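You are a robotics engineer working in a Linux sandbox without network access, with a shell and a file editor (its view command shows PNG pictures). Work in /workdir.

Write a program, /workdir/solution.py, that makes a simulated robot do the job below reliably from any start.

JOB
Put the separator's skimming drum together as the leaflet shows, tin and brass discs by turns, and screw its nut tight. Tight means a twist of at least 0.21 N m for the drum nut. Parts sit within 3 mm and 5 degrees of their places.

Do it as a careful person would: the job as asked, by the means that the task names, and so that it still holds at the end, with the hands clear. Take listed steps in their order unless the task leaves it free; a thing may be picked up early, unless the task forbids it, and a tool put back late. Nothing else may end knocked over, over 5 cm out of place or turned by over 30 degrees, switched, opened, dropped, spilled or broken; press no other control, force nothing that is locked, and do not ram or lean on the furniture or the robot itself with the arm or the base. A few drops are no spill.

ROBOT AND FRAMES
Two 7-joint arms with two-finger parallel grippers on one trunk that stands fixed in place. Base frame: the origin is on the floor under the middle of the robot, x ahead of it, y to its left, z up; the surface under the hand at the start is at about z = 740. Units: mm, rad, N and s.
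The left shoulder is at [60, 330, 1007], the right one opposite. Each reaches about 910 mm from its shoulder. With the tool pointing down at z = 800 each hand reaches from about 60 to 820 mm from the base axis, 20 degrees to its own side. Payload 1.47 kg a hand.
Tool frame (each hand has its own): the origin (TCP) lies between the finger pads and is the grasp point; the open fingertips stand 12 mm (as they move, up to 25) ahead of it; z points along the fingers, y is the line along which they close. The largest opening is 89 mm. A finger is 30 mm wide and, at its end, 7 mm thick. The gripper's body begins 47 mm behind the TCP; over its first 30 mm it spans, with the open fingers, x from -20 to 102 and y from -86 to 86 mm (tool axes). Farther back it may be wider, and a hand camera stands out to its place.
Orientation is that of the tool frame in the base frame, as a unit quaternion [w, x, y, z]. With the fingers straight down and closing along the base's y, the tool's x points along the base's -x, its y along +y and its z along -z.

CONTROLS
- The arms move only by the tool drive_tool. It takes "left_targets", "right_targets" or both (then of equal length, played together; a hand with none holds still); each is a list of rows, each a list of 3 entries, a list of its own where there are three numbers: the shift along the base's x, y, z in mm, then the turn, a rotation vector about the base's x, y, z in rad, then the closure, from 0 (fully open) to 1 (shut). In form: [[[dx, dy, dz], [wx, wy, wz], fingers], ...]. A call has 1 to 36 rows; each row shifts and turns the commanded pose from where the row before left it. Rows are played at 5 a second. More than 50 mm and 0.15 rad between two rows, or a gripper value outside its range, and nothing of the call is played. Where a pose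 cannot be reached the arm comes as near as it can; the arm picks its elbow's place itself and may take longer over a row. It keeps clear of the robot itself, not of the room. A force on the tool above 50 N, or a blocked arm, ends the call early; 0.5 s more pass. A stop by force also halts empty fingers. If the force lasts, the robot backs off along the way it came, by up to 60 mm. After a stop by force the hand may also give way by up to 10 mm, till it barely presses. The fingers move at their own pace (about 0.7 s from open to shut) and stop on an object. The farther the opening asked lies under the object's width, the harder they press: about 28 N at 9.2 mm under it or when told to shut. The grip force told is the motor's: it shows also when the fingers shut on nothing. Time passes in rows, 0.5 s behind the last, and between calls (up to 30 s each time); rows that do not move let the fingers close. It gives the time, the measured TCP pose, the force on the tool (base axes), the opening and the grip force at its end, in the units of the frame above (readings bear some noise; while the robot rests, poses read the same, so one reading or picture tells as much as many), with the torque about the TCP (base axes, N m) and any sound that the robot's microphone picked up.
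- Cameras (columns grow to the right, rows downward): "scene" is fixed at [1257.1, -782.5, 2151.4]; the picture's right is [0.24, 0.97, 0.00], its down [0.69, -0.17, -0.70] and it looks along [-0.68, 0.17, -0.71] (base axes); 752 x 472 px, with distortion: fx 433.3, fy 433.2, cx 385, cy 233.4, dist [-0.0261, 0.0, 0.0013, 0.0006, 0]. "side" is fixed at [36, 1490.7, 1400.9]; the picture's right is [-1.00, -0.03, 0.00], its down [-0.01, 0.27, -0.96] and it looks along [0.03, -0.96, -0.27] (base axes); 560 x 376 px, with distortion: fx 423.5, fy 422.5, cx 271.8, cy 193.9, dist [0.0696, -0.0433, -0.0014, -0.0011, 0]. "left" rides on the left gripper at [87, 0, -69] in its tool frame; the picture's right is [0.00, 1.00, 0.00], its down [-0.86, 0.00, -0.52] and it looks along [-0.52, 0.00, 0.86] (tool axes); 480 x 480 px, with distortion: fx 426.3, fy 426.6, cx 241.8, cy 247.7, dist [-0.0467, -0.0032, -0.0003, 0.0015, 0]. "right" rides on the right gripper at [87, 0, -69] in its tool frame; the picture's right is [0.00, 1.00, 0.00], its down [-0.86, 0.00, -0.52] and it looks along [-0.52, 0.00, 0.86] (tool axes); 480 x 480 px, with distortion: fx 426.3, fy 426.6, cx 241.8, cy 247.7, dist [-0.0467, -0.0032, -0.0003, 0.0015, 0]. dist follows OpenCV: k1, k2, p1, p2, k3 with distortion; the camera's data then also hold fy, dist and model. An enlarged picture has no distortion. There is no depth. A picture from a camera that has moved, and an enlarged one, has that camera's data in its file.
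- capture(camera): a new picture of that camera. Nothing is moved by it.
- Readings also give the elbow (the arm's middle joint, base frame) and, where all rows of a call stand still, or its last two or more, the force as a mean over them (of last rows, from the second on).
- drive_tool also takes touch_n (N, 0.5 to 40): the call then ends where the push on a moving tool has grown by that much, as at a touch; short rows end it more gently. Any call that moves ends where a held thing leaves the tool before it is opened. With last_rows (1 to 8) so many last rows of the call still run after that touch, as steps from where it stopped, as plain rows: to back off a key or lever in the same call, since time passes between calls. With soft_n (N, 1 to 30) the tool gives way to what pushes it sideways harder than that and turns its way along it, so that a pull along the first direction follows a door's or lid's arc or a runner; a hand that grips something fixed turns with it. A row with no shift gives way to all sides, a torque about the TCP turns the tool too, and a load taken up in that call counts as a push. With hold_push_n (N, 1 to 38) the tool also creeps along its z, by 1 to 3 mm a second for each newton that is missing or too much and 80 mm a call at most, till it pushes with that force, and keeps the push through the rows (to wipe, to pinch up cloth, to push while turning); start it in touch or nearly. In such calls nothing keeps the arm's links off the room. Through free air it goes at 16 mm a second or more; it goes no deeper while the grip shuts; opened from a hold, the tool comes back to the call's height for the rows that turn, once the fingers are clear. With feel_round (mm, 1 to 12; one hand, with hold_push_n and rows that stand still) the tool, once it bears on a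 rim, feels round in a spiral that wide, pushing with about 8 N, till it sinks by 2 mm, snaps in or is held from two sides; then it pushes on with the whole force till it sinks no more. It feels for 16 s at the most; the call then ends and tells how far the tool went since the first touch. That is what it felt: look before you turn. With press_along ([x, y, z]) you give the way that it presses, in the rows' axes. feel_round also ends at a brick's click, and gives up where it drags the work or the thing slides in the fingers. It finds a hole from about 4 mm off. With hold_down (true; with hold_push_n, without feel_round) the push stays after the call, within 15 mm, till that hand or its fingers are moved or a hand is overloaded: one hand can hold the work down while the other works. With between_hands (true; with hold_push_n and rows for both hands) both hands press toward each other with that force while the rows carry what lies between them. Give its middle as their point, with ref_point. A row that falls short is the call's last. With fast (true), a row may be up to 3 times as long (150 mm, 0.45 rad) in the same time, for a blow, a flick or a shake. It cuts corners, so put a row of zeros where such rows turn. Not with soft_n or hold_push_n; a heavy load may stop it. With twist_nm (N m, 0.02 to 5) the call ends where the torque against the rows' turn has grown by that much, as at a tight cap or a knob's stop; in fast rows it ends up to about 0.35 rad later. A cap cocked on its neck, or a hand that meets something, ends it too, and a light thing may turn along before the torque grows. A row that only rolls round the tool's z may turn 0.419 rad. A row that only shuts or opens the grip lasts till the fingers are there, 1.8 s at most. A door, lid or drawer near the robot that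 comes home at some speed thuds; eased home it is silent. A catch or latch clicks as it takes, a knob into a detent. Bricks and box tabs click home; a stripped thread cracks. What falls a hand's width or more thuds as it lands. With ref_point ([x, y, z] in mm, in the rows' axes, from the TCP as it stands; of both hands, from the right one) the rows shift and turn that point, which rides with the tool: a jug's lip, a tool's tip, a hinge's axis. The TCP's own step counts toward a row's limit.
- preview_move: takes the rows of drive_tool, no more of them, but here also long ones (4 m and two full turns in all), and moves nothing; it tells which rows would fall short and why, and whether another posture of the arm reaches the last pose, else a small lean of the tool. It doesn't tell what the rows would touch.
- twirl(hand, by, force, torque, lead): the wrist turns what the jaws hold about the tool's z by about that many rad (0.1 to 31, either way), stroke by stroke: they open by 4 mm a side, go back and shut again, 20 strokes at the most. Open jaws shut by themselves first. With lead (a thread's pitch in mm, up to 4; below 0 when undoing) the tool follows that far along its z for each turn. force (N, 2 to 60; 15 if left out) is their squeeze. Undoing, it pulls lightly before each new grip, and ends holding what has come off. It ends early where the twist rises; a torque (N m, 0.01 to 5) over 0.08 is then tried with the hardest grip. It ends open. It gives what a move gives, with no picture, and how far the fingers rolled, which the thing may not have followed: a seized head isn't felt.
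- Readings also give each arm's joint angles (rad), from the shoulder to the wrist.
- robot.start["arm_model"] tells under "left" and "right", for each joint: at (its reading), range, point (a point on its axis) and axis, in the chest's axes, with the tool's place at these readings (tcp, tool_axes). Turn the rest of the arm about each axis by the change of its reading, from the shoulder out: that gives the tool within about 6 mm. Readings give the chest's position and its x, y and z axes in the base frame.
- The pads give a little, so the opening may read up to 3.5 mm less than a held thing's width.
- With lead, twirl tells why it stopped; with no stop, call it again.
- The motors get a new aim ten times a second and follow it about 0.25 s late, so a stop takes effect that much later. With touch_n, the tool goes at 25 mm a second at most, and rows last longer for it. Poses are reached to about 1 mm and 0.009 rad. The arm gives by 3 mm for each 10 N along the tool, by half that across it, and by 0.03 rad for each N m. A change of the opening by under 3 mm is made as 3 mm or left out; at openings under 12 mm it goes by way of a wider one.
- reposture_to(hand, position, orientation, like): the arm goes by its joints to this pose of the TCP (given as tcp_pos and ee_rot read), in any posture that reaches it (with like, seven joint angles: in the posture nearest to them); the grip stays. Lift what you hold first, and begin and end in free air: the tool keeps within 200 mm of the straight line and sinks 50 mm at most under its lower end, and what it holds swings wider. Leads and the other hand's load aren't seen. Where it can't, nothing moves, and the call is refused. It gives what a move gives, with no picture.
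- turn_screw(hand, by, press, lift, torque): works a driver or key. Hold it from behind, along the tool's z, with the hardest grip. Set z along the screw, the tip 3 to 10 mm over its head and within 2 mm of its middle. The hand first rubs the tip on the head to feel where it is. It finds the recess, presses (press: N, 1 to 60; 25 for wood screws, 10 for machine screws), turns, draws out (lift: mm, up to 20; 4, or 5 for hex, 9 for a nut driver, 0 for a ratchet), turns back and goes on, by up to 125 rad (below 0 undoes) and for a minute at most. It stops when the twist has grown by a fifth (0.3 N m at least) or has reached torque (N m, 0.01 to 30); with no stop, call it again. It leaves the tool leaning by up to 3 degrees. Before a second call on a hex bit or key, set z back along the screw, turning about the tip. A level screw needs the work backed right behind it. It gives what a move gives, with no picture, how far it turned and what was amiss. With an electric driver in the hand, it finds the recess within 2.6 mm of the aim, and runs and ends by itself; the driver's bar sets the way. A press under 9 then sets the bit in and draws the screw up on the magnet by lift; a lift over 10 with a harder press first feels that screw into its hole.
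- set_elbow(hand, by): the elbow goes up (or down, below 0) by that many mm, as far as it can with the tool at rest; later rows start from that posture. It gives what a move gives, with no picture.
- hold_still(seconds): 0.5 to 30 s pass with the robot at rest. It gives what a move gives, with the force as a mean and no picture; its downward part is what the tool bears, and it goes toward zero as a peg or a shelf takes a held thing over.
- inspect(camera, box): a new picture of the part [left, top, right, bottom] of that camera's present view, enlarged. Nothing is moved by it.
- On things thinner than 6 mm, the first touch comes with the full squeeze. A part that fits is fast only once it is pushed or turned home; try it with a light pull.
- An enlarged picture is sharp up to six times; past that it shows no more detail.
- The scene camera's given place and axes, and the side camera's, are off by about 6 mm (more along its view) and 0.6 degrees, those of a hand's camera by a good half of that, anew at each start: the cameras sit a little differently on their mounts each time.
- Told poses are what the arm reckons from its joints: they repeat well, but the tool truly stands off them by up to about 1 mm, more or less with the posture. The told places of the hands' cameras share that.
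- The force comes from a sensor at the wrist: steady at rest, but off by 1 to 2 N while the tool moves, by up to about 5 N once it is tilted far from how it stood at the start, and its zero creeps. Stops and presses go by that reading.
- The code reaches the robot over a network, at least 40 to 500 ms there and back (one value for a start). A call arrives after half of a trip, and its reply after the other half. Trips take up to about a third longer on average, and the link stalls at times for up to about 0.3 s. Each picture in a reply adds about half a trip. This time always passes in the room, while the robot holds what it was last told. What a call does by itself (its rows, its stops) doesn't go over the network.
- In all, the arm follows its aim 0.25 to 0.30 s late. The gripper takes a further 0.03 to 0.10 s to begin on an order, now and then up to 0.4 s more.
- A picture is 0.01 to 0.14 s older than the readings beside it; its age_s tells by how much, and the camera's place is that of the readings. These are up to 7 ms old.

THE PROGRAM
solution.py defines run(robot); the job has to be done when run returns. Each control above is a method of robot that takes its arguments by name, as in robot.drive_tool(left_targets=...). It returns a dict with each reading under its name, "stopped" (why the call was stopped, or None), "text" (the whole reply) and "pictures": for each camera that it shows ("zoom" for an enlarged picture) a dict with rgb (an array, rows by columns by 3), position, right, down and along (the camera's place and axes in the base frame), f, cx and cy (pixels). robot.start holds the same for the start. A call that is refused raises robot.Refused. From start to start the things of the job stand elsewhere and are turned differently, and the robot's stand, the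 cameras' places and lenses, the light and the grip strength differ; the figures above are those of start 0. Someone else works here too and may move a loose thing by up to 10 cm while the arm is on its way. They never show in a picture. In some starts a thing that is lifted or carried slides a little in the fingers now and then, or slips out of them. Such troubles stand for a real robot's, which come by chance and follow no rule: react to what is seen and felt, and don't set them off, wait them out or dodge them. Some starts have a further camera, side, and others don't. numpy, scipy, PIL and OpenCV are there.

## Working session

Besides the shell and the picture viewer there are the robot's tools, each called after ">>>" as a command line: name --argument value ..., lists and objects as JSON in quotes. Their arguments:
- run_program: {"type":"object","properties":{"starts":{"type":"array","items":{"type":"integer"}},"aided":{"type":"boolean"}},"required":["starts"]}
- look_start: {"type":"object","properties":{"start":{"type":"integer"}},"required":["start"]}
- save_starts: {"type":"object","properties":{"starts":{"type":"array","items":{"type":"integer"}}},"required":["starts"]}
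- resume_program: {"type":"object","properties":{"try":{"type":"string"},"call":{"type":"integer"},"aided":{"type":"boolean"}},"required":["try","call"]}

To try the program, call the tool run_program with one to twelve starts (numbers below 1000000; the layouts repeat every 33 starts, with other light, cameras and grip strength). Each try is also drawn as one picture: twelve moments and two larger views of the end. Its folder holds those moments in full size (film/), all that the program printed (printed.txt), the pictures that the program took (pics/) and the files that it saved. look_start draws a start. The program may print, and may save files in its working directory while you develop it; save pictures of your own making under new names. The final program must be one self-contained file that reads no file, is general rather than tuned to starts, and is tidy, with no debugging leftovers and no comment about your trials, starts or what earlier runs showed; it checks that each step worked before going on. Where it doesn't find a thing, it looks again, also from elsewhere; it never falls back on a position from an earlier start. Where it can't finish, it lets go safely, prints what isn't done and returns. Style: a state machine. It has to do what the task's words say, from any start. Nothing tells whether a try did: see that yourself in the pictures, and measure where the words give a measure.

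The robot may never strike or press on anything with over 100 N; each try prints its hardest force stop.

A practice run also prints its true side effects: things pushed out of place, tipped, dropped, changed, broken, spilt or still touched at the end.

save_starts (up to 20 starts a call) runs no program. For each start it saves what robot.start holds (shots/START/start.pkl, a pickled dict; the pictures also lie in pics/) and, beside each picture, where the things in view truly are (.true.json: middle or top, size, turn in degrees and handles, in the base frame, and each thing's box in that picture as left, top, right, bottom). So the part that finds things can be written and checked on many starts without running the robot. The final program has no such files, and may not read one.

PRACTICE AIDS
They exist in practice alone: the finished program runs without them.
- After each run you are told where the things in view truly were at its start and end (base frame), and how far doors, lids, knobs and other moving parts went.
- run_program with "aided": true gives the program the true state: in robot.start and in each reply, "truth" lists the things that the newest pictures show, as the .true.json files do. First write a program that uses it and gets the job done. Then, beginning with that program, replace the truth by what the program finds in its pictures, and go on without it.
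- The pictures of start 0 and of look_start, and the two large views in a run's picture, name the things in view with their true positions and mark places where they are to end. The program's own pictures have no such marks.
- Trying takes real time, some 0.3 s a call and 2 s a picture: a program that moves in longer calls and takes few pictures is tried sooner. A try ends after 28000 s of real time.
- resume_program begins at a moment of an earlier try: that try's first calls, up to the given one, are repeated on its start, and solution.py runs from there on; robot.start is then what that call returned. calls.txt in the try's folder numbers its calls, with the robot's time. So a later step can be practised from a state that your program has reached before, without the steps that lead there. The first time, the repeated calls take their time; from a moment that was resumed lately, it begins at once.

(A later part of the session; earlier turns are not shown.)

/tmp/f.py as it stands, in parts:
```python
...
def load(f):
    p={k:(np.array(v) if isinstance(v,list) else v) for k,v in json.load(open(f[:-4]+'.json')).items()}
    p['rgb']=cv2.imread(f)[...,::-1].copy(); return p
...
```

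```bash
cd /workdir; for s in 2 4 5 8 11; do echo "== $s"; ls runs/017_start$s; cut -c1-170 runs/017_start$s/printed.txt | head -70; done 2>&1 | head -230
```

```text
== 2
calls.txt
film
film.png
pics
printed.txt
solution.py
ring [0. 0. 0.]
  75.0 sealing  grip   ([138.0, 12.0, -16.0], -90.0, 0) 0.0 22.8  
  75.9 sealing  lift   ([135.0, 12.0, -18.0], -90.0, 0) 0.0 22.9  
  76.9 sealing  over   ([139.0, 20.0, -24.0], -90.0, 0) 0.0 23.5  
  77.8 sealing  down   ([139.0, 22.0, -26.0], -90.0, 0) 0.0 23.3  
    -> ([730.0, 130.0, 762.0], -90.0, 0)
MOVED tin disc [-4.  2.  3.]
  87.0 tin disc grip   ([-1.0, 1.0, -5.0], -165.0, 47) 51.2 16.5  
  88.7 tin disc lift   ([-1.0, 2.0, -5.0], -164.0, 47) 51.2 16.2  
  90.8 tin disc over   ([0.0, 2.0, -5.0], -165.0, 47) 51.2 16.4  
  91.7 tin disc down   ([-1.0, 2.0, -5.0], -165.0, 47) 51.2 16.2  
    -> ([640.0, 125.0, 775.0], -90.0, 0)
 102.2 brass di grip   ([0.0, -1.0, -8.0], -90.0, 1) 54.0 27.4  
 103.8 brass di lift   ([0.0, -0.0, -9.0], -90.0, 1) 54.0 27.7  
 105.7 brass di over   ([-1.0, -1.0, -8.0], -90.0, 1) 54.0 27.3  
 109.3 brass di down   ([0.0, -1.0, -8.0], -90.0, 1) 54.0 27.2  
    -> ([600.0, 10.0, 786.0], -90.0, 0)
 120.3 tin disc grip   ([0.0, -1.0, -8.0], -90.0, 0) 54.0 27.2  
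 121.8 tin disc lift   ([0.0, -1.0, -8.0], -90.0, 0) 54.0 27.1  
 124.7 tin disc over   ([-0.0, -1.0, -7.0], -91.0, 0) 54.0 27.1  
 125.6 tin disc down   ([-0.0, -0.0, -7.0], -91.0, 0) 54.0 27.7  
    -> ([599.0, 10.0, 790.0], -92.0, 0)
 138.3 brass di grip   ([0.0, -1.0, -9.0], -90.0, 1) 54.0 27.5  
 140.0 brass di lift   ([0.0, -0.0, -8.0], -90.0, 1) 54.0 27.4  
 142.4 brass di over   ([-0.0, -1.0, -8.0], -90.0, 1) 54.0 27.5  
 146.3 brass di down   ([-0.0, -0.0, -8.0], -90.0, 1) 54.0 27.4  2 (right hand): the force on the tool changed by as muc 
    -> ([600.0, 9.0, 794.0], -91.0, 0)
 158.9 tin disc grip   ([1.0, 0.0, -8.0], -90.0, 1) 54.0 27.3  
 160.4 tin disc lift   ([1.0, -1.0, -8.0], -90.0, 1) 54.0 27.7  
 162.8 tin disc over   ([1.0, -0.0, -8.0], -91.0, 1) 54.0 27.2  
 163.7 tin disc down   ([1.0, -0.0, -8.0], -91.0, 1) 54.0 27.8  
    -> ([600.0, 9.0, 798.0], -87.0, 0)
 174.9 brass di grip   ([0.0, -1.0, -7.0], -90.0, 0) 54.0 27.9  
 176.4 brass di lift   ([0.0, -1.0, -7.0], -90.0, 0) 54.0 27.8  
 178.4 brass di over   ([1.0, 0.0, -7.0], -90.0, 0) 54.0 27.0  
 182.1 brass di down   ([0.0, -0.0, -8.0], -90.0, 0) 54.0 27.7  2 (right hand): the force on the tool changed by as muc 
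    -> ([600.0, 10.0, 802.0], -90.0, 0)
 193.6 tin disc grip   ([0.0, 0.0, -9.0], -90.0, 1) 54.0 27.2  
 195.9 tin disc lift   ([0.0, 0.0, -8.0], -90.0, 1) 54.0 26.9  
 197.9 tin disc over   ([-1.0, -0.0, -7.0], -92.0, 4) 53.6 26.6  
 199.9 tin disc down   ([-1.0, -0.0, -7.0], -92.0, 4) 53.6 26.9  2 (left hand): the force on the tool changed by as much 
    -> ([601.0, 13.0, 839.0], -86.0, 55)
 210.4 dividing grip   ([1.0, -1.0, -4.0], -90.0, 1) 54.0 27.2  
 211.9 dividing lift   ([0.0, -0.0, -4.0], -90.0, 1) 54.0 27.2  
 214.2 dividing over   ([1.0, 0.0, -4.0], -90.0, 1) 54.0 27.3  
 217.7 dividing down   ([0.0, -0.0, -4.0], -90.0, 1) 54.0 27.4  2 (right hand): the force on the tool changed by as muc 
    -> ([600.0, 10.0, 809.0], -90.0, 0)
drum hood [730. -84. 781.] [array([730., -84., 781.])]
[-1.  2.  0.]
 230.3 drum hoo grip   ([-31.0, 53.0, -9.0], -63.0, 5) 58.0 3.9  
 231.6 drum hoo lift   ([-29.0, 62.0, -69.0], -64.0, 0) 55.2 0.0  
 234.9 drum hoo over   ([94.0, -31.0, -109.0], -64.0, 0) 55.2 0.1  
 239.5 drum hoo down   ([95.0, -30.0, -22.0], -64.0, 0) 55.2 0.1  3 (right hand): the force on the tool changed by as muc 
    -> ([691.0, -21.0, 781.0], -64.0, 0)
([772.0, 40.0, 758.0], 51.0, 0) [array([772.,  40., 758.])]
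== 4
calls.txt
film
film.png
pics
printed.txt
solution.py
ring [0. 0. 0.]
  60.5 sealing  grip   ([151.0, -14.0, -44.0], -90.0, 0) 0.0 22.7  
  61.5 sealing  lift   ([137.0, -13.0, -53.0], -90.0, 0) 0.0 22.9  
  62.4 sealing  over   ([138.0, -11.0, -54.0], -90.0, 0) 0.0 22.5  
  63.2 sealing  down   ([139.0, -8.0, -54.0], -90.0, 0) 0.0 22.8  
    -> ([730.0, 130.0, 762.0], -90.0, 0)
  71.9 tin disc grip   ([1.0, -2.0, -7.0], -89.0, 4) 54.0 27.4  
  73.3 tin disc lift   ([1.0, -2.0, -8.0], -89.0, 4) 54.0 27.4  
  75.9 tin disc over   ([1.0, -1.0, -7.0], -89.0, 4) 54.0 27.5  
  77.1 tin disc down   ([1.0, -1.0, -7.0], -89.0, 4) 54.0 27.4  
    -> ([599.0, 10.0, 786.0], -89.0, 0)
  88.4 brass di grip   ([-0.0, 0.0, -8.0], -90.0, 1) 54.0 27.4  
  89.8 brass di lift   ([-0.0, 0.0, -8.0], -90.0, 1) 54.0 27.4  
  91.7 brass di over   ([-0.0, 0.0, -7.0], -90.0, 1) 54.0 27.3  
  95.3 brass di down   ([-0.0, 0.0, -7.0], -90.0, 1) 54.0 27.5  
    -> ([599.0, 11.0, 790.0], -90.0, 0)
 107.0 tin disc grip   ([-1.0, -2.0, -6.0], -90.0, 3) 54.0 27.6  
 108.5 tin disc lift   ([-0.0, -1.0, -7.0], -90.0, 3) 54.0 26.9  
 110.4 tin disc over   ([-2.0, -1.0, -7.0], -90.0, 3) 54.0 27.7  
 112.4 tin disc down   ([-2.0, -2.0, -7.0], -90.0, 3) 54.0 26.9  1 (left hand): the force on the tool changed by as much 
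    -> ([601.0, 9.0, 839.0], -100.0, 53)
 122.1 brass di grip   ([0.0, -0.0, -7.0], -90.0, 1) 54.0 27.7  
 123.6 brass di lift   ([0.0, -0.0, -6.0], -90.0, 4) 53.6 27.5  
 125.8 brass di over   ([0.0, 0.0, -5.0], -90.0, 4) 53.6 27.5  
 129.7 brass di down   ([-0.0, 0.0, -6.0], -90.0, 4) 53.6 27.3  2 (right hand): the force on the tool changed by as muc 
    -> ([600.0, 10.0, 794.0], -89.0, 0)
 140.1 tin disc grip   ([1.0, -2.0, -9.0], -90.0, 1) 54.0 26.9  
 141.5 tin disc lift   ([1.0, -2.0, -9.0], -90.0, 1) 54.0 27.2  
 143.9 tin disc over   ([1.0, -1.0, -9.0], -91.0, 2) 54.0 27.2  
 144.8 tin disc down   ([1.0, -1.0, -9.0], -91.0, 2) 54.0 27.6  
    -> ([600.0, 11.0, 840.0], -66.0, 54)
 154.7 brass di grip   ([1.0, 0.0, -9.0], -90.0, 0) 54.0 27.0  
 156.1 brass di lift   ([1.0, 0.0, -8.0], -90.0, 0) 54.0 27.5  
 158.0 brass di over   ([1.0, 1.0, -9.0], -90.0, 0) 54.0 27.2  
 161.5 brass di down   ([0.0, 0.0, -8.0], -90.0, 0) 54.0 27.4  2 (right hand): the force on the tool changed by as muc 
    -> ([600.0, 11.0, 802.0], -90.0, 0)
 171.4 tin disc grip   ([-0.0, -2.0, -7.0], -90.0, 2) 54.0 27.8  
 172.8 tin disc lift   ([0.0, -2.0, -7.0], -90.0, 1) 54.0 28.4  
 174.7 tin disc over   ([-0.0, -1.0, -8.0], -90.0, 2) 54.0 27.4  
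 176.7 tin disc down   ([-0.0, -1.0, -7.0], -90.0, 2) 54.0 27.9  1 (left hand): the force on the tool changed by as much 
    -> ([599.0, 8.0, 838.0], -90.0, 36)
 186.5 dividing grip   ([0.0, 0.0, -4.0], -90.0, 0) 54.0 27.6  
 188.0 dividing lift   ([0.0, 1.0, -3.0], -90.0, 0) 54.0 28.1  
 190.2 dividing over   ([-0.0, 0.0, -3.0], -90.0, 0) 54.0 27.1  
 193.4 dividing down   ([0.0, 0.0, -3.0], -90.0, 0) 54.0 27.4  2 (right hand): the force on the tool changed by as muc 
    -> ([600.0, 10.0, 813.0], -90.0, 0)
drum hood [ 757. -155.  781.] [array([ 757., -155.,  781.])]
[0. 0. 0.]
 207.4 drum hoo grip   ([4.0, 1.0, -4.0], -106.0, 0) 65.2 26.3  
 209.4 drum hoo lift   ([3.0, 1.0, -5.0], -106.0, 0) 65.2 26.0  
 213.1 drum hoo over   ([4.0, 1.0, -4.0], -106.0, 0) 65.2 26.5  
 217.5 drum hoo down   ([3.0, 0.0, -5.0], -106.0, 0) 65.2 26.4  3 (right hand): the force on the tool changed by as muc 
    -> ([599.0, 11.0, 801.0], -106.0, 0)
([767.0, 30.0, 758.0], -73.0, 0) [array([767.,  30., 758.])]
== 5
calls.txt
film
film.png
pics
printed.txt
solution.py
ring [0. 0. 0.]
  19.2 sealing  grip   ([28.0, 0.0, -23.0], -89.0, 0) 8.4 25.2  
  21.2 sealing  lift   ([28.0, 1.0, -23.0], -89.0, 0) 8.4 24.7  
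  23.5 sealing  over   ([28.0, 0.0, -23.0], -89.0, 0) 8.4 24.5  
  26.6 sealing  down   ([28.0, 1.0, -23.0], -89.0, 0) 8.4 24.3  
    -> ([599.0, 60.0, 774.0], -89.0, 0)
  40.1 tin disc grip   ([0.0, 0.0, -8.0], -90.0, 0) 53.9 24.3  
  41.9 tin disc lift   ([1.0, 0.0, -8.0], -90.0, 0) 53.9 24.5  
  44.0 tin disc over   ([0.0, 1.0, -8.0], -90.0, 0) 53.9 24.8  
  47.9 tin disc down   ([1.0, 0.0, -8.0], -90.0, 0) 53.9 24.4  
    -> ([600.0, 60.0, 786.0], -90.0, 0)
  61.4 brass di grip   ([0.0, -0.0, -9.0], -90.0, 0) 53.9 24.8  
  63.1 brass di lift   ([0.0, -0.0, -7.0], -85.0, 0) 53.6 24.0  
  65.0 brass di over   ([-0.0, 0.0, -8.0], -85.0, 0) 53.6 24.2  
  66.3 brass di down   ([-0.0, -1.0, -8.0], -85.0, 0) 53.6 24.6  
    -> ([585.0, 5.0, 765.0], 53.0, 153)
  81.4 tin disc grip   ([-0.0, 1.0, -8.0], -90.0, 0) 53.9 24.6  
  83.2 tin disc lift   ([-1.0, 1.0, -8.0], -90.0, 0) 53.9 24.6  
  85.7 tin disc over   ([0.0, 1.0, -8.0], -90.0, 0) 53.9 24.6  
  89.6 tin disc down   ([0.0, 0.0, -8.0], -90.0, 0) 53.9 24.3  
    -> ([600.0, 59.0, 790.0], -91.0, 2)
 102.5 brass di grip   ([0.0, -0.0, -8.0], -90.0, 1) 53.9 24.6  
 104.2 brass di lift   ([2.0, 1.0, -6.0], -87.0, 5) 53.6 24.0  
 107.2 brass di over   ([2.0, 0.0, -6.0], -87.0, 5) 53.6 24.4  
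 109.6 brass di down   ([2.0, 1.0, -5.0], -87.0, 5) 53.6 23.8  
    -> ([587.0, 1.0, 767.0], 65.0, 135)
MOVED tin disc [-1. -3.  0.]
 123.3 tin disc grip   ([-0.0, 1.0, -8.0], -90.0, 0) 53.9 24.0  
 125.1 tin disc lift   ([0.0, 1.0, -8.0], -90.0, 0) 53.9 24.6  
 127.1 tin disc over   ([0.0, 1.0, -7.0], -90.0, 0) 53.9 24.4  
 129.3 tin disc down   ([0.0, 1.0, -8.0], -90.0, 0) 53.9 25.2  1 (left hand): the force on the tool changed by as much 
    -> ([598.0, 54.0, 839.0], -82.0, 52)
MOVED brass disc [ 0. -5.  0.]
 144.5 brass di grip   ([-1.0, 0.0, -8.0], -93.0, 1) 53.6 24.1  
 146.3 brass di lift   ([-1.0, 0.0, -8.0], -93.0, 1) 53.6 24.5  
 148.1 brass di over   ([-1.0, -0.0, -8.0], -93.0, 1) 53.6 24.6  
 149.5 brass di down   ([0.0, 0.0, -8.0], -93.0, 8) 53.6 24.6  1 (right hand): the force on the tool changed by as muc 
    -> ([574.0, -2.0, 763.0], 75.0, 171)
MOVED tin disc [-1. -3.  0.]
 162.4 tin disc grip   ([-2.0, -0.0, -8.0], -89.0, 3) 53.9 25.2  
 165.0 tin disc lift   ([-1.0, 1.0, -8.0], -89.0, 2) 53.9 24.2  
 167.5 tin disc over   ([-0.0, 0.0, -8.0], -89.0, 2) 53.9 24.8  
 169.8 tin disc down   ([-0.0, 1.0, -8.0], -89.0, 2) 53.9 24.6  1 (left hand): the force on the tool changed by as much 
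    -> ([599.0, 54.0, 839.0], -75.0, 47)
MOVED dividing disc [ 0. -4.  4.]
 181.7 dividing grip   ([0.0, 0.0, -4.0], -90.0, 1) 53.9 24.6  
 183.4 dividing lift   ([-1.0, 0.0, -4.0], -90.0, 1) 53.9 24.3  
 185.7 dividing over   ([0.0, -1.0, -4.0], -90.0, 1) 53.9 23.8  
 187.1 dividing down   ([-0.0, -0.0, -3.0], -90.0, 1) 53.9 24.4  
    -> ([635.0, 1.0, 768.0], 127.0, 126)
drum hood [736. -82. 781.] [array([737., -79., 781.])]
[0. 0. 0.]
 203.5 drum hoo grip   ([4.0, 0.0, -5.0], -80.0, 0) 65.2 24.1  
 205.0 drum hoo lift   ([4.0, -0.0, -5.0], -80.0, 0) 65.2 24.0  
 208.9 drum hoo over   ([4.0, 0.0, -4.0], -80.0, 0) 65.2 23.6  
 212.8 drum hoo down   ([4.0, 0.0, -5.0], -80.0, 0) 65.2 23.1  3 (right hand): the force on the tool changed by as muc 
    -> ([599.0, 58.0, 821.0], -80.0, 7)
([774.0, 9.0, 758.0], -38.0, 0) [array([775.,  12., 758.])]
== 8
calls.txt
film
film.png
pics
printed.txt
solution.py
ring [0. 0. 0.]
  62.0 sealing  grip   ([126.0, 20.0, -17.0], -90.0, 0) 0.0 22.7  
  62.8 sealing  lift   ([126.0, 20.0, -17.0], -90.0, 0) 0.0 22.4  
  63.6 sealing  over   ([130.0, 27.0, -26.0], -90.0, 0) 0.0 22.8  
  64.5 sealing  down   ([130.0, 28.0, -27.0], -90.0, 0) 0.0 22.9  
    -> ([730.0, 180.0, 762.0], -90.0, 0)
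  74.7 tin disc grip   ([-0.0, 1.0, -7.0], -102.0, 1) 52.7 27.3  
  76.1 tin disc lift   ([1.0, 1.0, -7.0], -102.0, 1) 52.7 27.2  
  77.9 tin disc over   ([1.0, 0.0, -8.0], -102.0, 1) 52.7 27.6  
  81.5 tin disc down   ([0.0, 1.0, -7.0], -102.0, 1) 52.7 27.4  
    -> ([600.0, 60.0, 786.0], -99.0, 0)
  91.6 brass di grip   ([0.0, 0.0, -8.0], -90.0, 0) 54.0 27.6  
  93.0 brass di lift   ([0.0, 0.0, -9.0], -90.0, 0) 54.0 27.0  
  94.6 brass di over   ([0.0, 0.0, -8.0], -90.0, 0) 54.0 27.6  
  95.6 brass di down   ([0.0, -0.0, -8.0], -90.0, 0) 54.0 27.1  
    -> ([581.0, -4.0, 761.0], 58.0, 180)
 105.9 tin disc grip   ([-1.0, 1.0, -7.0], -90.0, 0) 53.6 27.3  
 107.3 tin disc lift   ([-0.0, 0.0, -6.0], -90.0, 0) 53.6 27.5  
 109.5 tin disc over   ([0.0, 0.0, -7.0], -90.0, 1) 53.6 27.5  
 113.4 tin disc down   ([-1.0, 0.0, -7.0], -90.0, 1) 53.6 27.7  2 (left hand): the force on the tool changed by as much 
    -> ([600.0, 60.0, 790.0], -90.0, 0)
 124.1 brass di grip   ([0.0, -1.0, -8.0], -90.0, 1) 54.0 27.1  
 125.5 brass di lift   ([0.0, 0.0, -8.0], -90.0, 1) 54.0 27.1  
 127.3 brass di over   ([1.0, 0.0, -7.0], -90.0, 1) 54.0 26.9  
 128.3 brass di down   ([0.0, 0.0, -8.0], -90.0, 1) 54.0 27.7  
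    -> ([584.0, -3.0, 767.0], 70.0, 171)
 140.0 tin disc grip   ([-0.0, 1.0, -9.0], -74.0, 0) 53.6 26.7  
 141.6 tin disc lift   ([0.0, 1.0, -8.0], -74.0, 0) 53.6 27.4  
 143.4 tin disc over   ([0.0, 0.0, -9.0], -74.0, 0) 53.6 27.4  
 147.1 tin disc down   ([-0.0, 1.0, -8.0], -74.0, 0) 53.6 27.7  2 (left hand): the force on the tool changed by as much 
    -> ([600.0, 60.0, 794.0], -75.0, 0)
 157.9 brass di grip   ([-0.0, 0.0, -8.0], -90.0, 0) 54.0 27.3  
 159.3 brass di lift   ([0.0, -0.0, -8.0], -90.0, 0) 54.0 27.5  
 160.8 brass di over   ([0.0, -1.0, -8.0], -90.0, 0) 54.0 27.5  
 161.9 brass di down   ([0.0, -0.0, -8.0], -90.0, 0) 54.0 28.0  1 (right hand): the force on the tool changed by as muc 
```

```bash
cd /workdir; head -30 runs/017_start2/calls.txt | cut -c1-330; echo; sed -n 18,40p runs/017_start5/calls.txt | cut -c1-330; ls runs/017_start5/pics | head -30
```

```text
1 1.3 s drive_tool
2 5.7 s drive_tool
3 5.8 s capture
4 9.0 s drive_tool
5 10.3 s drive_tool
6 12.2 s drive_tool
7 12.3 s capture
8 13.3 s drive_tool
9 22.1 s drive_tool
10 30.9 s drive_tool
11 39.6 s drive_tool
12 47.7 s drive_tool
13 56.4 s drive_tool
14 64.5 s drive_tool
15 72.4 s drive_tool
16 75.0 s drive_tool
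17 75.9 s drive_tool
18 76.9 s drive_tool
19 77.8 s drive_tool
20 79.4 s drive_tool
21 80.7 s drive_tool
22 81.8 s drive_tool
23 83.1 s drive_tool
24 83.2 s capture
25 85.2 s drive_tool
26 87.0 s drive_tool
27 88.7 s drive_tool
28 90.8 s drive_tool
29 91.7 s drive_tool
30 93.0 s drive_tool

18 35.5 s capture
19 37.8 s drive_tool
20 40.1 s drive_tool
21 41.9 s drive_tool
22 44.0 s drive_tool
23 47.9 s drive_tool
24 49.4 s drive_tool
25 51.1 s drive_tool
26 54.5 s drive_tool
27 56.4 s drive_tool
28 56.8 s capture
29 59.1 s drive_tool
30 61.4 s drive_tool
31 63.1 s drive_tool
32 65.0 s drive_tool
33 66.3 s drive_tool
34 67.8 s drive_tool
35 68.9 s drive_tool
36 72.3 s drive_tool
37 75.5 s drive_tool
38 75.9 s capture
39 79.1 s drive_tool
40 81.4 s drive_tool
000_left.json
000_left.png
000_right.json
000_right.png
000_scene.json
000_scene.png
000_side.json
000_side.png
003_left.json
003_left.png
009_left.json
009_left.png
024_left.json
024_left.png
037_right.json
037_right.png
050_left.json
050_left.png
063_right.json
063_right.png
076_left.json
076_left.png
089_right.json
089_right.png
101_left.json
101_left.png
113_right.json
113_right.png
124_right.json
124_right.png
```

View /workdir/runs/017_start5/film.png

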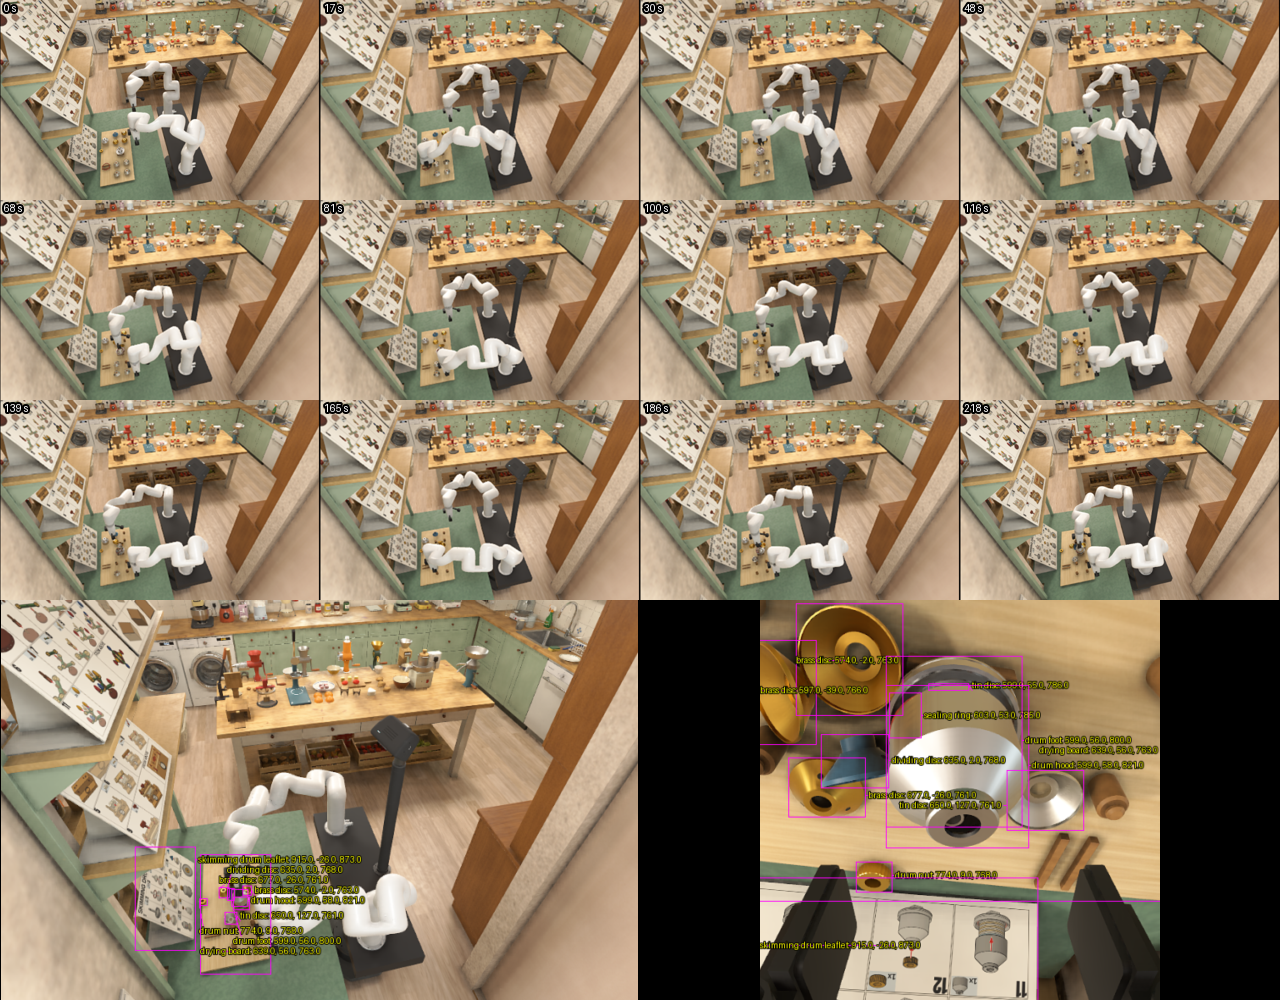

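```bash
cd /workdir; cat > kin_explore.py <<'EOF'
import pickle,numpy as np,pprint
s=pickle.load(open('shots/0/start.pkl','rb'))
pprint.pprint(s['arm_model'],width=160)
print([k for k in s])
for i in range(33):
    s=pickle.load(open(f'shots/{i}/start.pkl','rb'))
    print(i,s['left_tcp_pos'],s['left_joint angles'],s['right_tcp_pos'],s['right_joint angles'], s['chest position'])
EOF
python3 kin_explore.py
```

```text
{'left': {'at': [1.04772, -0.4126, -0.37141, 1.98392, -0.14608, 1.54619, -2.43334],
          'axis': [[0.0, 0.0, -1.0],
                   [0.8663, 0.4996, 0.0],
                   [0.2004, -0.3474, -0.9161],
                   [0.6411, 0.7535, -0.1456],
                   [-0.759, 0.6506, 0.0255],
                   [0.6509, 0.7592, 0.0],
                   [0.0006, -0.0006, 1.0]],
          'point': [[60.0, 330.0, 0.0],
                    [60.0, 330.0, 0.0],
                    [1.3, 431.8, 268.4],
                    [40.2, 402.5, 288.0],
                    [309.0, 186.9, 356.0],
                    [309.0, 186.9, 356.0],
                    [366.6, 137.5, 258.9]],
          'range': [[-3.05433, 3.05433],
                    [-2.02458, 2.05949],
                    [-3.05433, 3.05433],
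                    [-0.05236, 3.15905],
                    [-3.05433, 3.05433],
                    [-1.65806, 3.10669],
                    [-3.05433, 3.05433]],
          'slides': [False, False, False, False, False, False, False],
          'tcp': [366.5, 137.6, 109.1],
          'tool_axes': [[-1.0, 0.0004, 0.0006], [0.0004, 1.0, 0.0006], [-0.0006, 0.0006, -1.0]]},
 'right': {'at': [1.56155, -0.65973, -1.08699, 2.06577, -0.57875, 1.44618, -2.48291],
           'axis': [[0.0, 0.0, 1.0],
                    [-1.0, 0.0093, 0.0],
                    [-0.0057, -0.6129, 0.7901],
                    [-0.4587, 0.7037, 0.5426],
                    [0.7846, 0.6074, -0.1245],
                    [-0.6121, 0.7907, -0.0002],
                    [0.0001, -0.0002, -1.0]],
           'point': [[60.0, -330.0, 0.0],
                     [60.0, -330.0, 0.0],
                     [58.3, -509.6, 231.5],
                     [105.0, -490.7, 246.5],
                     [406.0, -311.3, 268.2],
                     [406.0, -311.3, 268.2],
                     [466.1, -264.8, 171.2]],
           'range': [[-3.05433, 3.05433],
                     [-2.02458, 2.05949],
                     [-3.05433, 3.05433],
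                     [-0.05236, 3.15905],
                     [-3.05433, 3.05433],
                     [-1.65806, 3.10669],
                     [-3.05433, 3.05433]],
           'slides': [False, False, False, False, False, False, False],
           'tcp': [466.2, -264.8, 21.4],
           'tool_axes': [[-1.0, -0.0001, -0.0001], [-0.0001, 1.0, -0.0002], [0.0001, -0.0002, -1.0]]}}
['stopped', 'text', 'time_s', 'left_tcp_pos', 'left_ee_rot', 'left_force', 'left_wrist_torque', 'left_opening', 'left_grip_force', 'left_joint angles', 'left_elbow', 'right_tcp_pos', 'right_ee_rot', 'right_force', 'right_wrist_torque', 'right_opening', 'right_grip_force', 'right_joint angles', 'right_elbow', 'chest position', 'chest axes', 'pictures', 'arm_model']
0 [366.5, 137.6, 1116.3] [1.047, -0.412, -0.372, 1.984, -0.147, 1.546, -2.433] [466.2, -264.8, 1028.4] [1.562, -0.66, -1.087, 2.066, -0.579, 1.447, -2.484] [-0.1, 0.1, 1006.9]
1 [388.9, 45.7, 1092.4] [0.646, -0.147, 0.061, 1.84, 0.009, 1.447, -2.436] [386.2, -254.8, 1059.8] [1.283, -0.747, -0.735, 2.208, -0.473, 1.539, -2.428] [0.1, 0.1, 1006.9]
2 [377.2, 574.5, 1070.2] [-0.628, -0.267, -0.024, 2.023, -0.009, 1.386, 2.491] [429.7, -259.3, 1082.3] [1.571, -0.777, -0.923, 2.011, -0.592, 1.649, -2.381] [0.1, -0.1, 1007.0]
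3 [457.3, 71.7, 1037.7] [0.485, -0.019, 0.089, 1.859, 0.002, 1.3, -2.566] [439.1, -245.6, 1082.6] [1.628, -0.745, -0.96, 1.977, -0.59, 1.637, -2.367] [-0.1, -0.2, 1007.0]
4 [469.4, 644.3, 1009.7] [-0.297, 0.141, -0.384, 1.759, 0.056, 1.251, 2.449] [425.9, -182.3, 1069.2] [1.447, -0.48, -0.84, 2.028, -0.354, 1.456, -2.431] [0.2, 0.1, 1006.9]
5 [435.8, 155.4, 1042.5] [0.7, -0.227, -0.237, 2.056, -0.054, 1.307, -2.658] [421.9, -188.8, 1061.8] [1.433, -0.508, -0.834, 2.065, -0.372, 1.445, -2.426] [-0.1, 0.1, 1007.0]
6 [433.2, 163.3, 1015.5] [0.688, -0.239, -0.243, 2.145, -0.061, 1.229, -2.669] [402.9, -228.1, 1036.0] [1.347, -0.661, -0.801, 2.22, -0.463, 1.433, -2.41] [-0.2, 0.1, 1007.0]
7 [431.5, 165.1, 1012.8] [0.686, -0.244, -0.244, 2.155, -0.058, 1.223, -2.67] [416.4, -280.5, 1118.4] [1.48, -0.763, -0.838, 1.944, -0.548, 1.738, -2.438] [-0.0, -0.1, 1007.2]
8 [448.7, 669.4, 1058.4] [-0.473, 0.131, -0.265, 1.625, 0.035, 1.391, 2.398] [482.9, -228.2, 1009.4] [1.738, -0.618, -1.216, 2.035, -0.586, 1.384, -2.424] [-0.1, 0.1, 1007.1]
9 [404.6, 223.9, 1042.9] [1.438, -0.696, -0.841, 2.185, -0.501, 1.478, -2.361] [375.7, -109.6, 1084.6] [0.981, -0.332, -0.307, 2.021, -0.099, 1.44, -2.438] [0.1, -0.1, 1007.0]
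10 [380.6, 92.0, 1115.8] [0.86, -0.26, -0.187, 1.878, -0.049, 1.518, -2.457] [337.6, -198.9, 1115.9] [1.11, -0.644, -0.436, 2.114, -0.257, 1.623, -2.402] [-0.0, -0.2, 1006.9]
11 [417.6, 200.5, 1092.7] [0.658, -0.344, -0.253, 2.016, -0.086, 1.457, -2.714] [403.6, -225.9, 1074.2] [1.347, -0.634, -0.761, 2.107, -0.421, 1.525, -2.431] [0.0, 0.1, 1006.9]
12 [451.5, 102.9, 1055.2] [0.48, -0.094, 0.042, 1.892, 0.003, 1.342, -2.62] [385.5, -255.7, 1096.6] [1.312, -0.735, -0.71, 2.098, -0.452, 1.637, -2.429] [0.2, -0.1, 1006.9]
13 [417.7, 198.9, 1073.2] [0.663, -0.342, -0.258, 2.068, -0.086, 1.407, -2.707] [422.9, -187.4, 1063.9] [1.435, -0.504, -0.834, 2.056, -0.368, 1.447, -2.426] [-0.0, -0.0, 1006.9]
14 [448.6, 113.5, 1037.1] [0.475, -0.115, 0.031, 1.967, 0.005, 1.292, -2.637] [380.5, -262.3, 1088.3] [1.295, -0.764, -0.705, 2.136, -0.468, 1.634, -2.429] [0.0, 0.0, 1006.9]
15 [380.6, 89.7, 1117.9] [0.857, -0.253, -0.18, 1.868, -0.045, 1.524, -2.459] [417.2, -200.9, 1039.6] [1.412, -0.56, -0.84, 2.15, -0.415, 1.403, -2.412] [0.1, -0.1, 1006.9]
16 [450.3, 106.6, 1051.6] [0.574, -0.101, -0.052, 1.909, -0.005, 1.333, -2.616] [404.8, -224.9, 1028.1] [1.358, -0.653, -0.819, 2.232, -0.468, 1.41, -2.405] [-0.0, 0.1, 1006.9]
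17 [443.7, 675.2, 1014.7] [-0.393, 0.14, -0.365, 1.744, 0.051, 1.269, 2.372] [430.0, -171.4, 1077.4] [1.468, -0.436, -0.85, 1.981, -0.326, 1.464, -2.44] [-0.0, 0.0, 1006.9]
18 [376.6, 106.6, 1098.5] [0.894, -0.311, -0.23, 1.972, -0.07, 1.473, -2.461] [390.8, -247.5, 1065.7] [1.3, -0.716, -0.738, 2.176, -0.457, 1.541, -2.429] [0.0, -0.1, 1007.0]
19 [382.5, 84.3, 1118.2] [0.735, -0.234, -0.072, 1.852, -0.017, 1.522, -2.475] [402.2, -228.7, 1057.0] [1.342, -0.649, -0.777, 2.159, -0.438, 1.491, -2.421] [0.1, -0.1, 1007.2]
20 [371.2, 124.1, 1099.4] [0.927, -0.365, -0.274, 2.011, -0.098, 1.485, -2.463] [359.6, -155.2, 1104.2] [1.133, -0.496, -0.443, 2.061, -0.208, 1.536, -2.398] [-0.0, -0.1, 1007.0]
21 [431.6, 166.5, 1037.7] [0.693, -0.255, -0.246, 2.094, -0.065, 1.295, -2.67] [366.7, -137.4, 1084.7] [1.044, -0.429, -0.379, 2.086, -0.155, 1.459, -2.428] [0.0, 0.0, 1007.0]
22 [434.7, 158.7, 1034.0] [0.695, -0.234, -0.239, 2.086, -0.058, 1.283, -2.663] [411.8, -211.3, 1026.1] [1.377, -0.593, -0.833, 2.21, -0.436, 1.377, -2.414] [0.1, 0.2, 1007.0]
23 [370.1, 128.1, 1118.1] [0.93, -0.368, -0.276, 1.958, -0.099, 1.539, -2.466] [401.7, -230.3, 1050.0] [1.339, -0.663, -0.782, 2.185, -0.452, 1.471, -2.417] [-0.0, -0.0, 1007.1]
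24 [444.1, 674.8, 988.6] [-0.483, 0.147, -0.265, 1.806, 0.042, 1.194, 2.379] [419.5, -195.6, 1046.5] [1.422, -0.539, -0.84, 2.121, -0.398, 1.414, -2.416] [-0.1, -0.0, 1006.9]
25 [452.6, 220.5, 1040.4] [1.255, -0.387, -0.833, 2.075, -0.291, 1.342, -2.618] [430.5, -169.1, 1059.9] [1.475, -0.438, -0.867, 2.028, -0.335, 1.417, -2.433] [-0.0, -0.1, 1007.0]
26 [431.2, 167.4, 1053.5] [0.693, -0.26, -0.246, 2.054, -0.065, 1.34, -2.672] [355.6, -164.7, 1097.3] [1.112, -0.531, -0.438, 2.105, -0.216, 1.525, -2.403] [-0.0, 0.0, 1007.1]
27 [380.2, 94.3, 1108.2] [0.867, -0.271, -0.195, 1.911, -0.052, 1.496, -2.459] [383.8, -260.2, 1118.6] [1.311, -0.723, -0.689, 2.033, -0.442, 1.693, -2.442] [0.1, 0.0, 1007.1]
28 [440.0, 143.6, 1050.0] [0.707, -0.195, -0.227, 2.005, -0.045, 1.326, -2.646] [409.9, -215.2, 1080.7] [1.372, -0.588, -0.775, 2.065, -0.4, 1.527, -2.433] [0.1, 0.0, 1007.0]
29 [376.7, 574.3, 1098.1] [-0.71, -0.26, 0.045, 1.936, 0.012, 1.466, 2.473] [387.9, -252.9, 1118.7] [1.367, -0.723, -0.717, 2.016, -0.454, 1.696, -2.416] [0.1, -0.1, 1007.1]
30 [372.2, 121.7, 1096.7] [1.061, -0.375, -0.377, 2.012, -0.136, 1.48, -2.421] [423.9, -185.5, 1049.7] [1.443, -0.501, -0.852, 2.089, -0.377, 1.41, -2.421] [0.1, 0.0, 1006.7]
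31 [414.5, 204.6, 1038.2] [0.667, -0.365, -0.278, 2.185, -0.101, 1.311, -2.709] [436.9, -152.4, 1031.2] [1.452, -0.353, -0.876, 2.07, -0.279, 1.312, -2.463] [0.0, -0.0, 1007.0]
32 [384.1, 76.9, 1098.3] [0.695, -0.223, -0.028, 1.901, -0.005, 1.464, -2.473] [407.0, -220.5, 1060.5] [1.36, -0.621, -0.784, 2.136, -0.426, 1.484, -2.423] [-0.0, 0.2, 1007.1]
```

```bash
cd /workdir; cat mont.py; grep -A8 "drum hood \[" runs/017_start11/printed.txt | cut -c1-150; for s in 1 3 6 7 9 10 12; do grep -A2 "drum hood \[" runs/017_start$s/printed.txt | cut -c1-120; done; python3 mont.py view/m.png 4 $(for s in 1 3 6 7 9 10 11 12; do ls runs/017_start$s/pics/003_left.png; done) ; nproc; python3 -c "import cv2,scipy,numpy;print(cv2.__version__,scipy.__version__,numpy.__version__)"; pip list 2>/dev/null | head -50
```

```text
import cv2, numpy as np, sys
out=sys.argv[1]; n=int(sys.argv[2]); fs=sys.argv[3:]
ims=[]
for f in fs:
    im=cv2.imread(f)
    s=480/max(im.shape[:2]); im=cv2.resize(im,None,fx=s,fy=s,interpolation=cv2.INTER_AREA)
    c=np.zeros((480,480,3),np.uint8); c[:im.shape[0],:im.shape[1]]=im[:480,:480]
    cv2.putText(c,f.split('/')[-1][:-4],(4,16),0,0.5,(0,255,255),1); ims.append(c)
while len(ims)%n: ims.append(np.zeros_like(ims[0]))
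cv2.imwrite(out,np.vstack([np.hstack(ims[i:i+n]) for i in range(0,len(ims),n)]))
drum hood [722. -98. 781.] [array([722., -98., 781.])]
[-1. -5.  0.]
 162.2 drum hoo grip   ([-15.0, -57.0, -11.0], 106.0, 2) 58.5 5.0  
 164.7 drum hoo lift   ([-8.0, -60.0, -70.0], 106.0, 0) 54.4 0.0  
 167.8 drum hoo over   ([108.0, -223.0, -110.0], 106.0, 0) 54.4 0.0  
 172.3 drum hoo down   ([109.0, -224.0, -23.0], 106.0, 0) 54.7 0.0  3 (right hand): the force on the tool changed by as muc 
    -> ([704.0, -164.0, 781.0], 106.0, 0)
([756.0, 108.0, 758.0], 49.0, 0) [array([756., 108., 758.])]
drum hood [ 760. -215.  781.] [array([ 760., -215.,  781.])]
[0. 0. 0.]
 187.2 drum hoo grip   ([4.0, 0.0, -3.0], -107.0, 0) 65.1 20.2  
drum hood [ 748. -127.  781.] [array([ 748., -127.,  781.])]
[0. 0. 0.]
 176.2 drum hoo grip   ([5.0, 1.0, -4.0], 95.0, 0) 65.2 26.1  
drum hood [ 736. -179.  781.] [array([ 736., -179.,  781.])]
[0. 0. 0.]
 214.8 drum hoo grip   ([4.0, 0.0, -3.0], 150.0, 0) 64.4 25.3  
drum hood [ 757. -160.  781.] [array([ 757., -160.,  781.])]
[0. 0. 0.]
 175.7 drum hoo grip   ([3.0, 1.0, -4.0], -55.0, 0) 64.8 25.9  
drum hood [759. -46. 781.] [array([759., -46., 781.])]
[0. 0. 0.]
 196.0 drum hoo grip   ([4.0, 1.0, -4.0], 16.0, 0) 64.7 24.3  
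drum hood [ 751. -167.  781.] [array([ 751., -167.,  781.])]
[0. 0. 0.]
 177.0 drum hoo grip   ([4.0, 1.0, -4.0], -174.0, 0) 65.2 27.2  
drum hood [ 724. -207.  781.] [array([ 724., -207.,  781.])]
[0. 0. 0.]
 206.1 drum hoo grip   ([4.0, 0.0, -4.0], -66.0, 0) 65.2 24.8  
2
4.12.0 1.16.1 2.3.5
```

View /workdir/view/m.png

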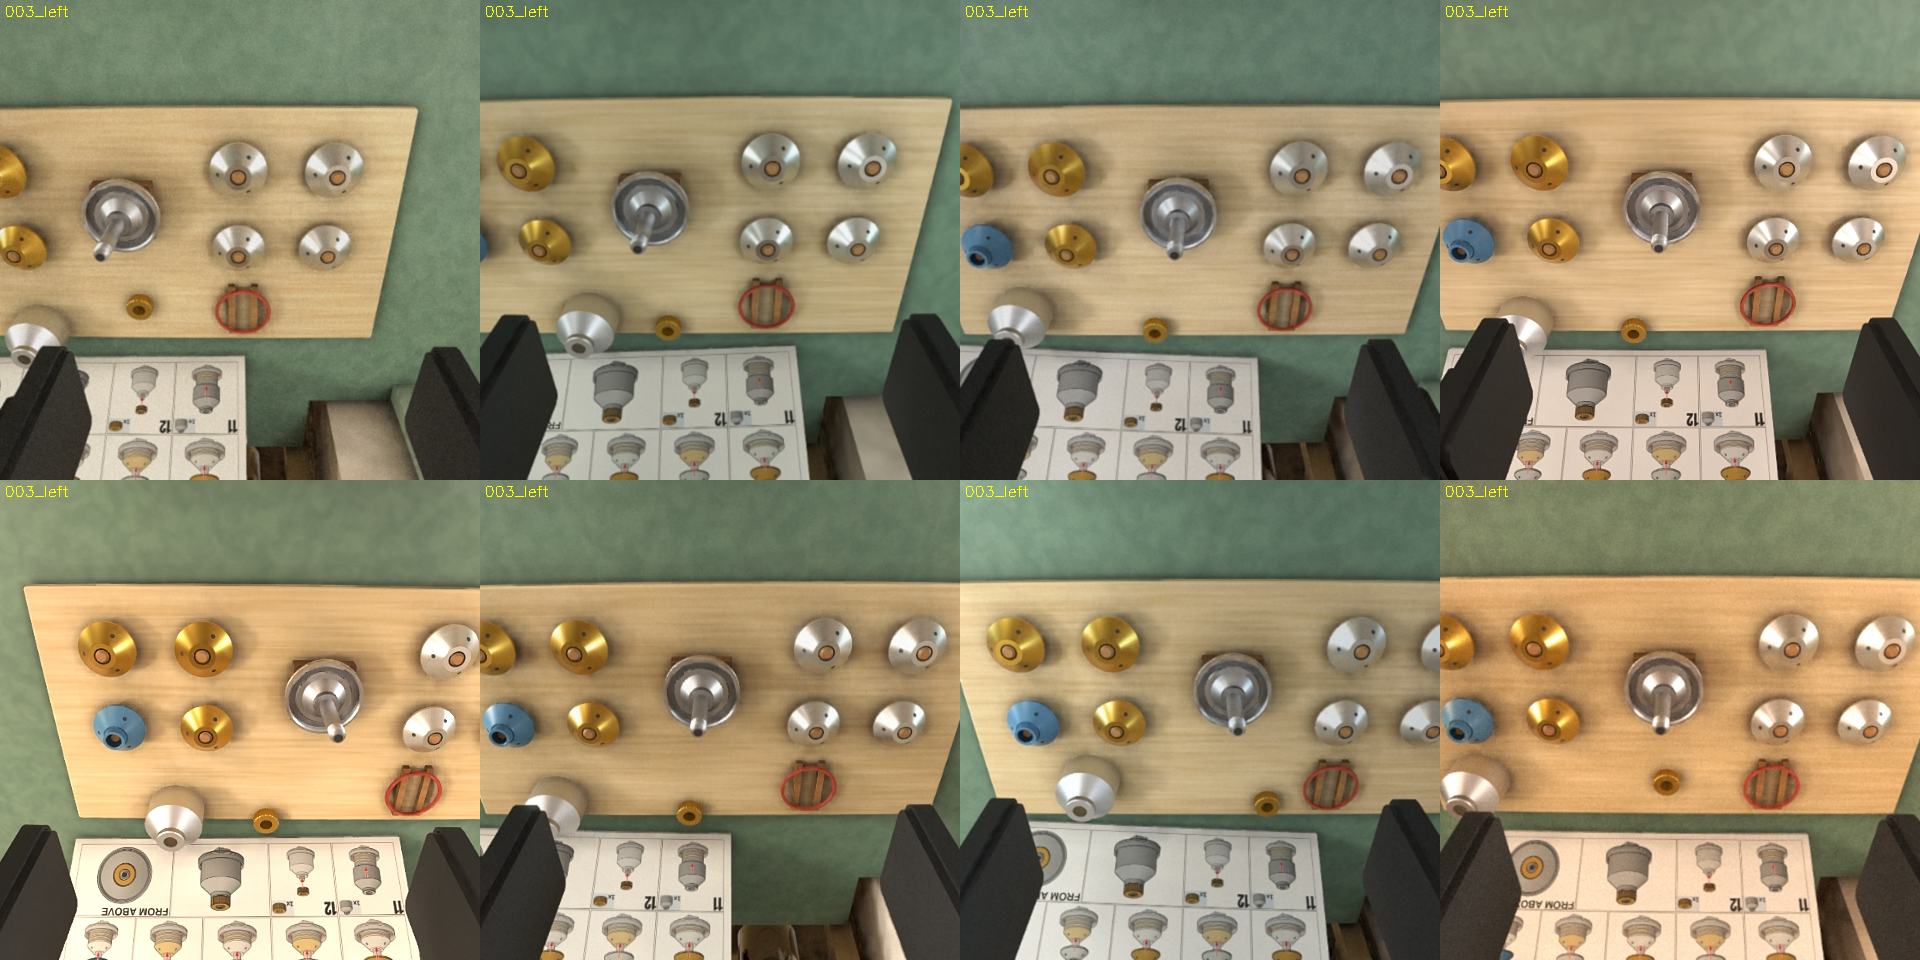

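```bash
cd /workdir; ls runs/013_start0/pics/*.png | xargs -n1 basename | tr '\n' ' '; python3 mont.py view/m.png 4 $(ls runs/013_start0/pics/*_left.png runs/013_start0/pics/*_right.png | sort | sed -n '3,40p' | awk 'NR%2==1' | head -12)
```

```text
000_left.png 000_right.png 000_scene.png 000_side.png 004_left.png 011_left.png 028_left.png 042_right.png 055_left.png 068_right.png 081_left.png 093_right.png 106_left.png 118_right.png 128_right.png 133_right.png 136_right.png 141_right.png 145_right.png 151_right.png 
```

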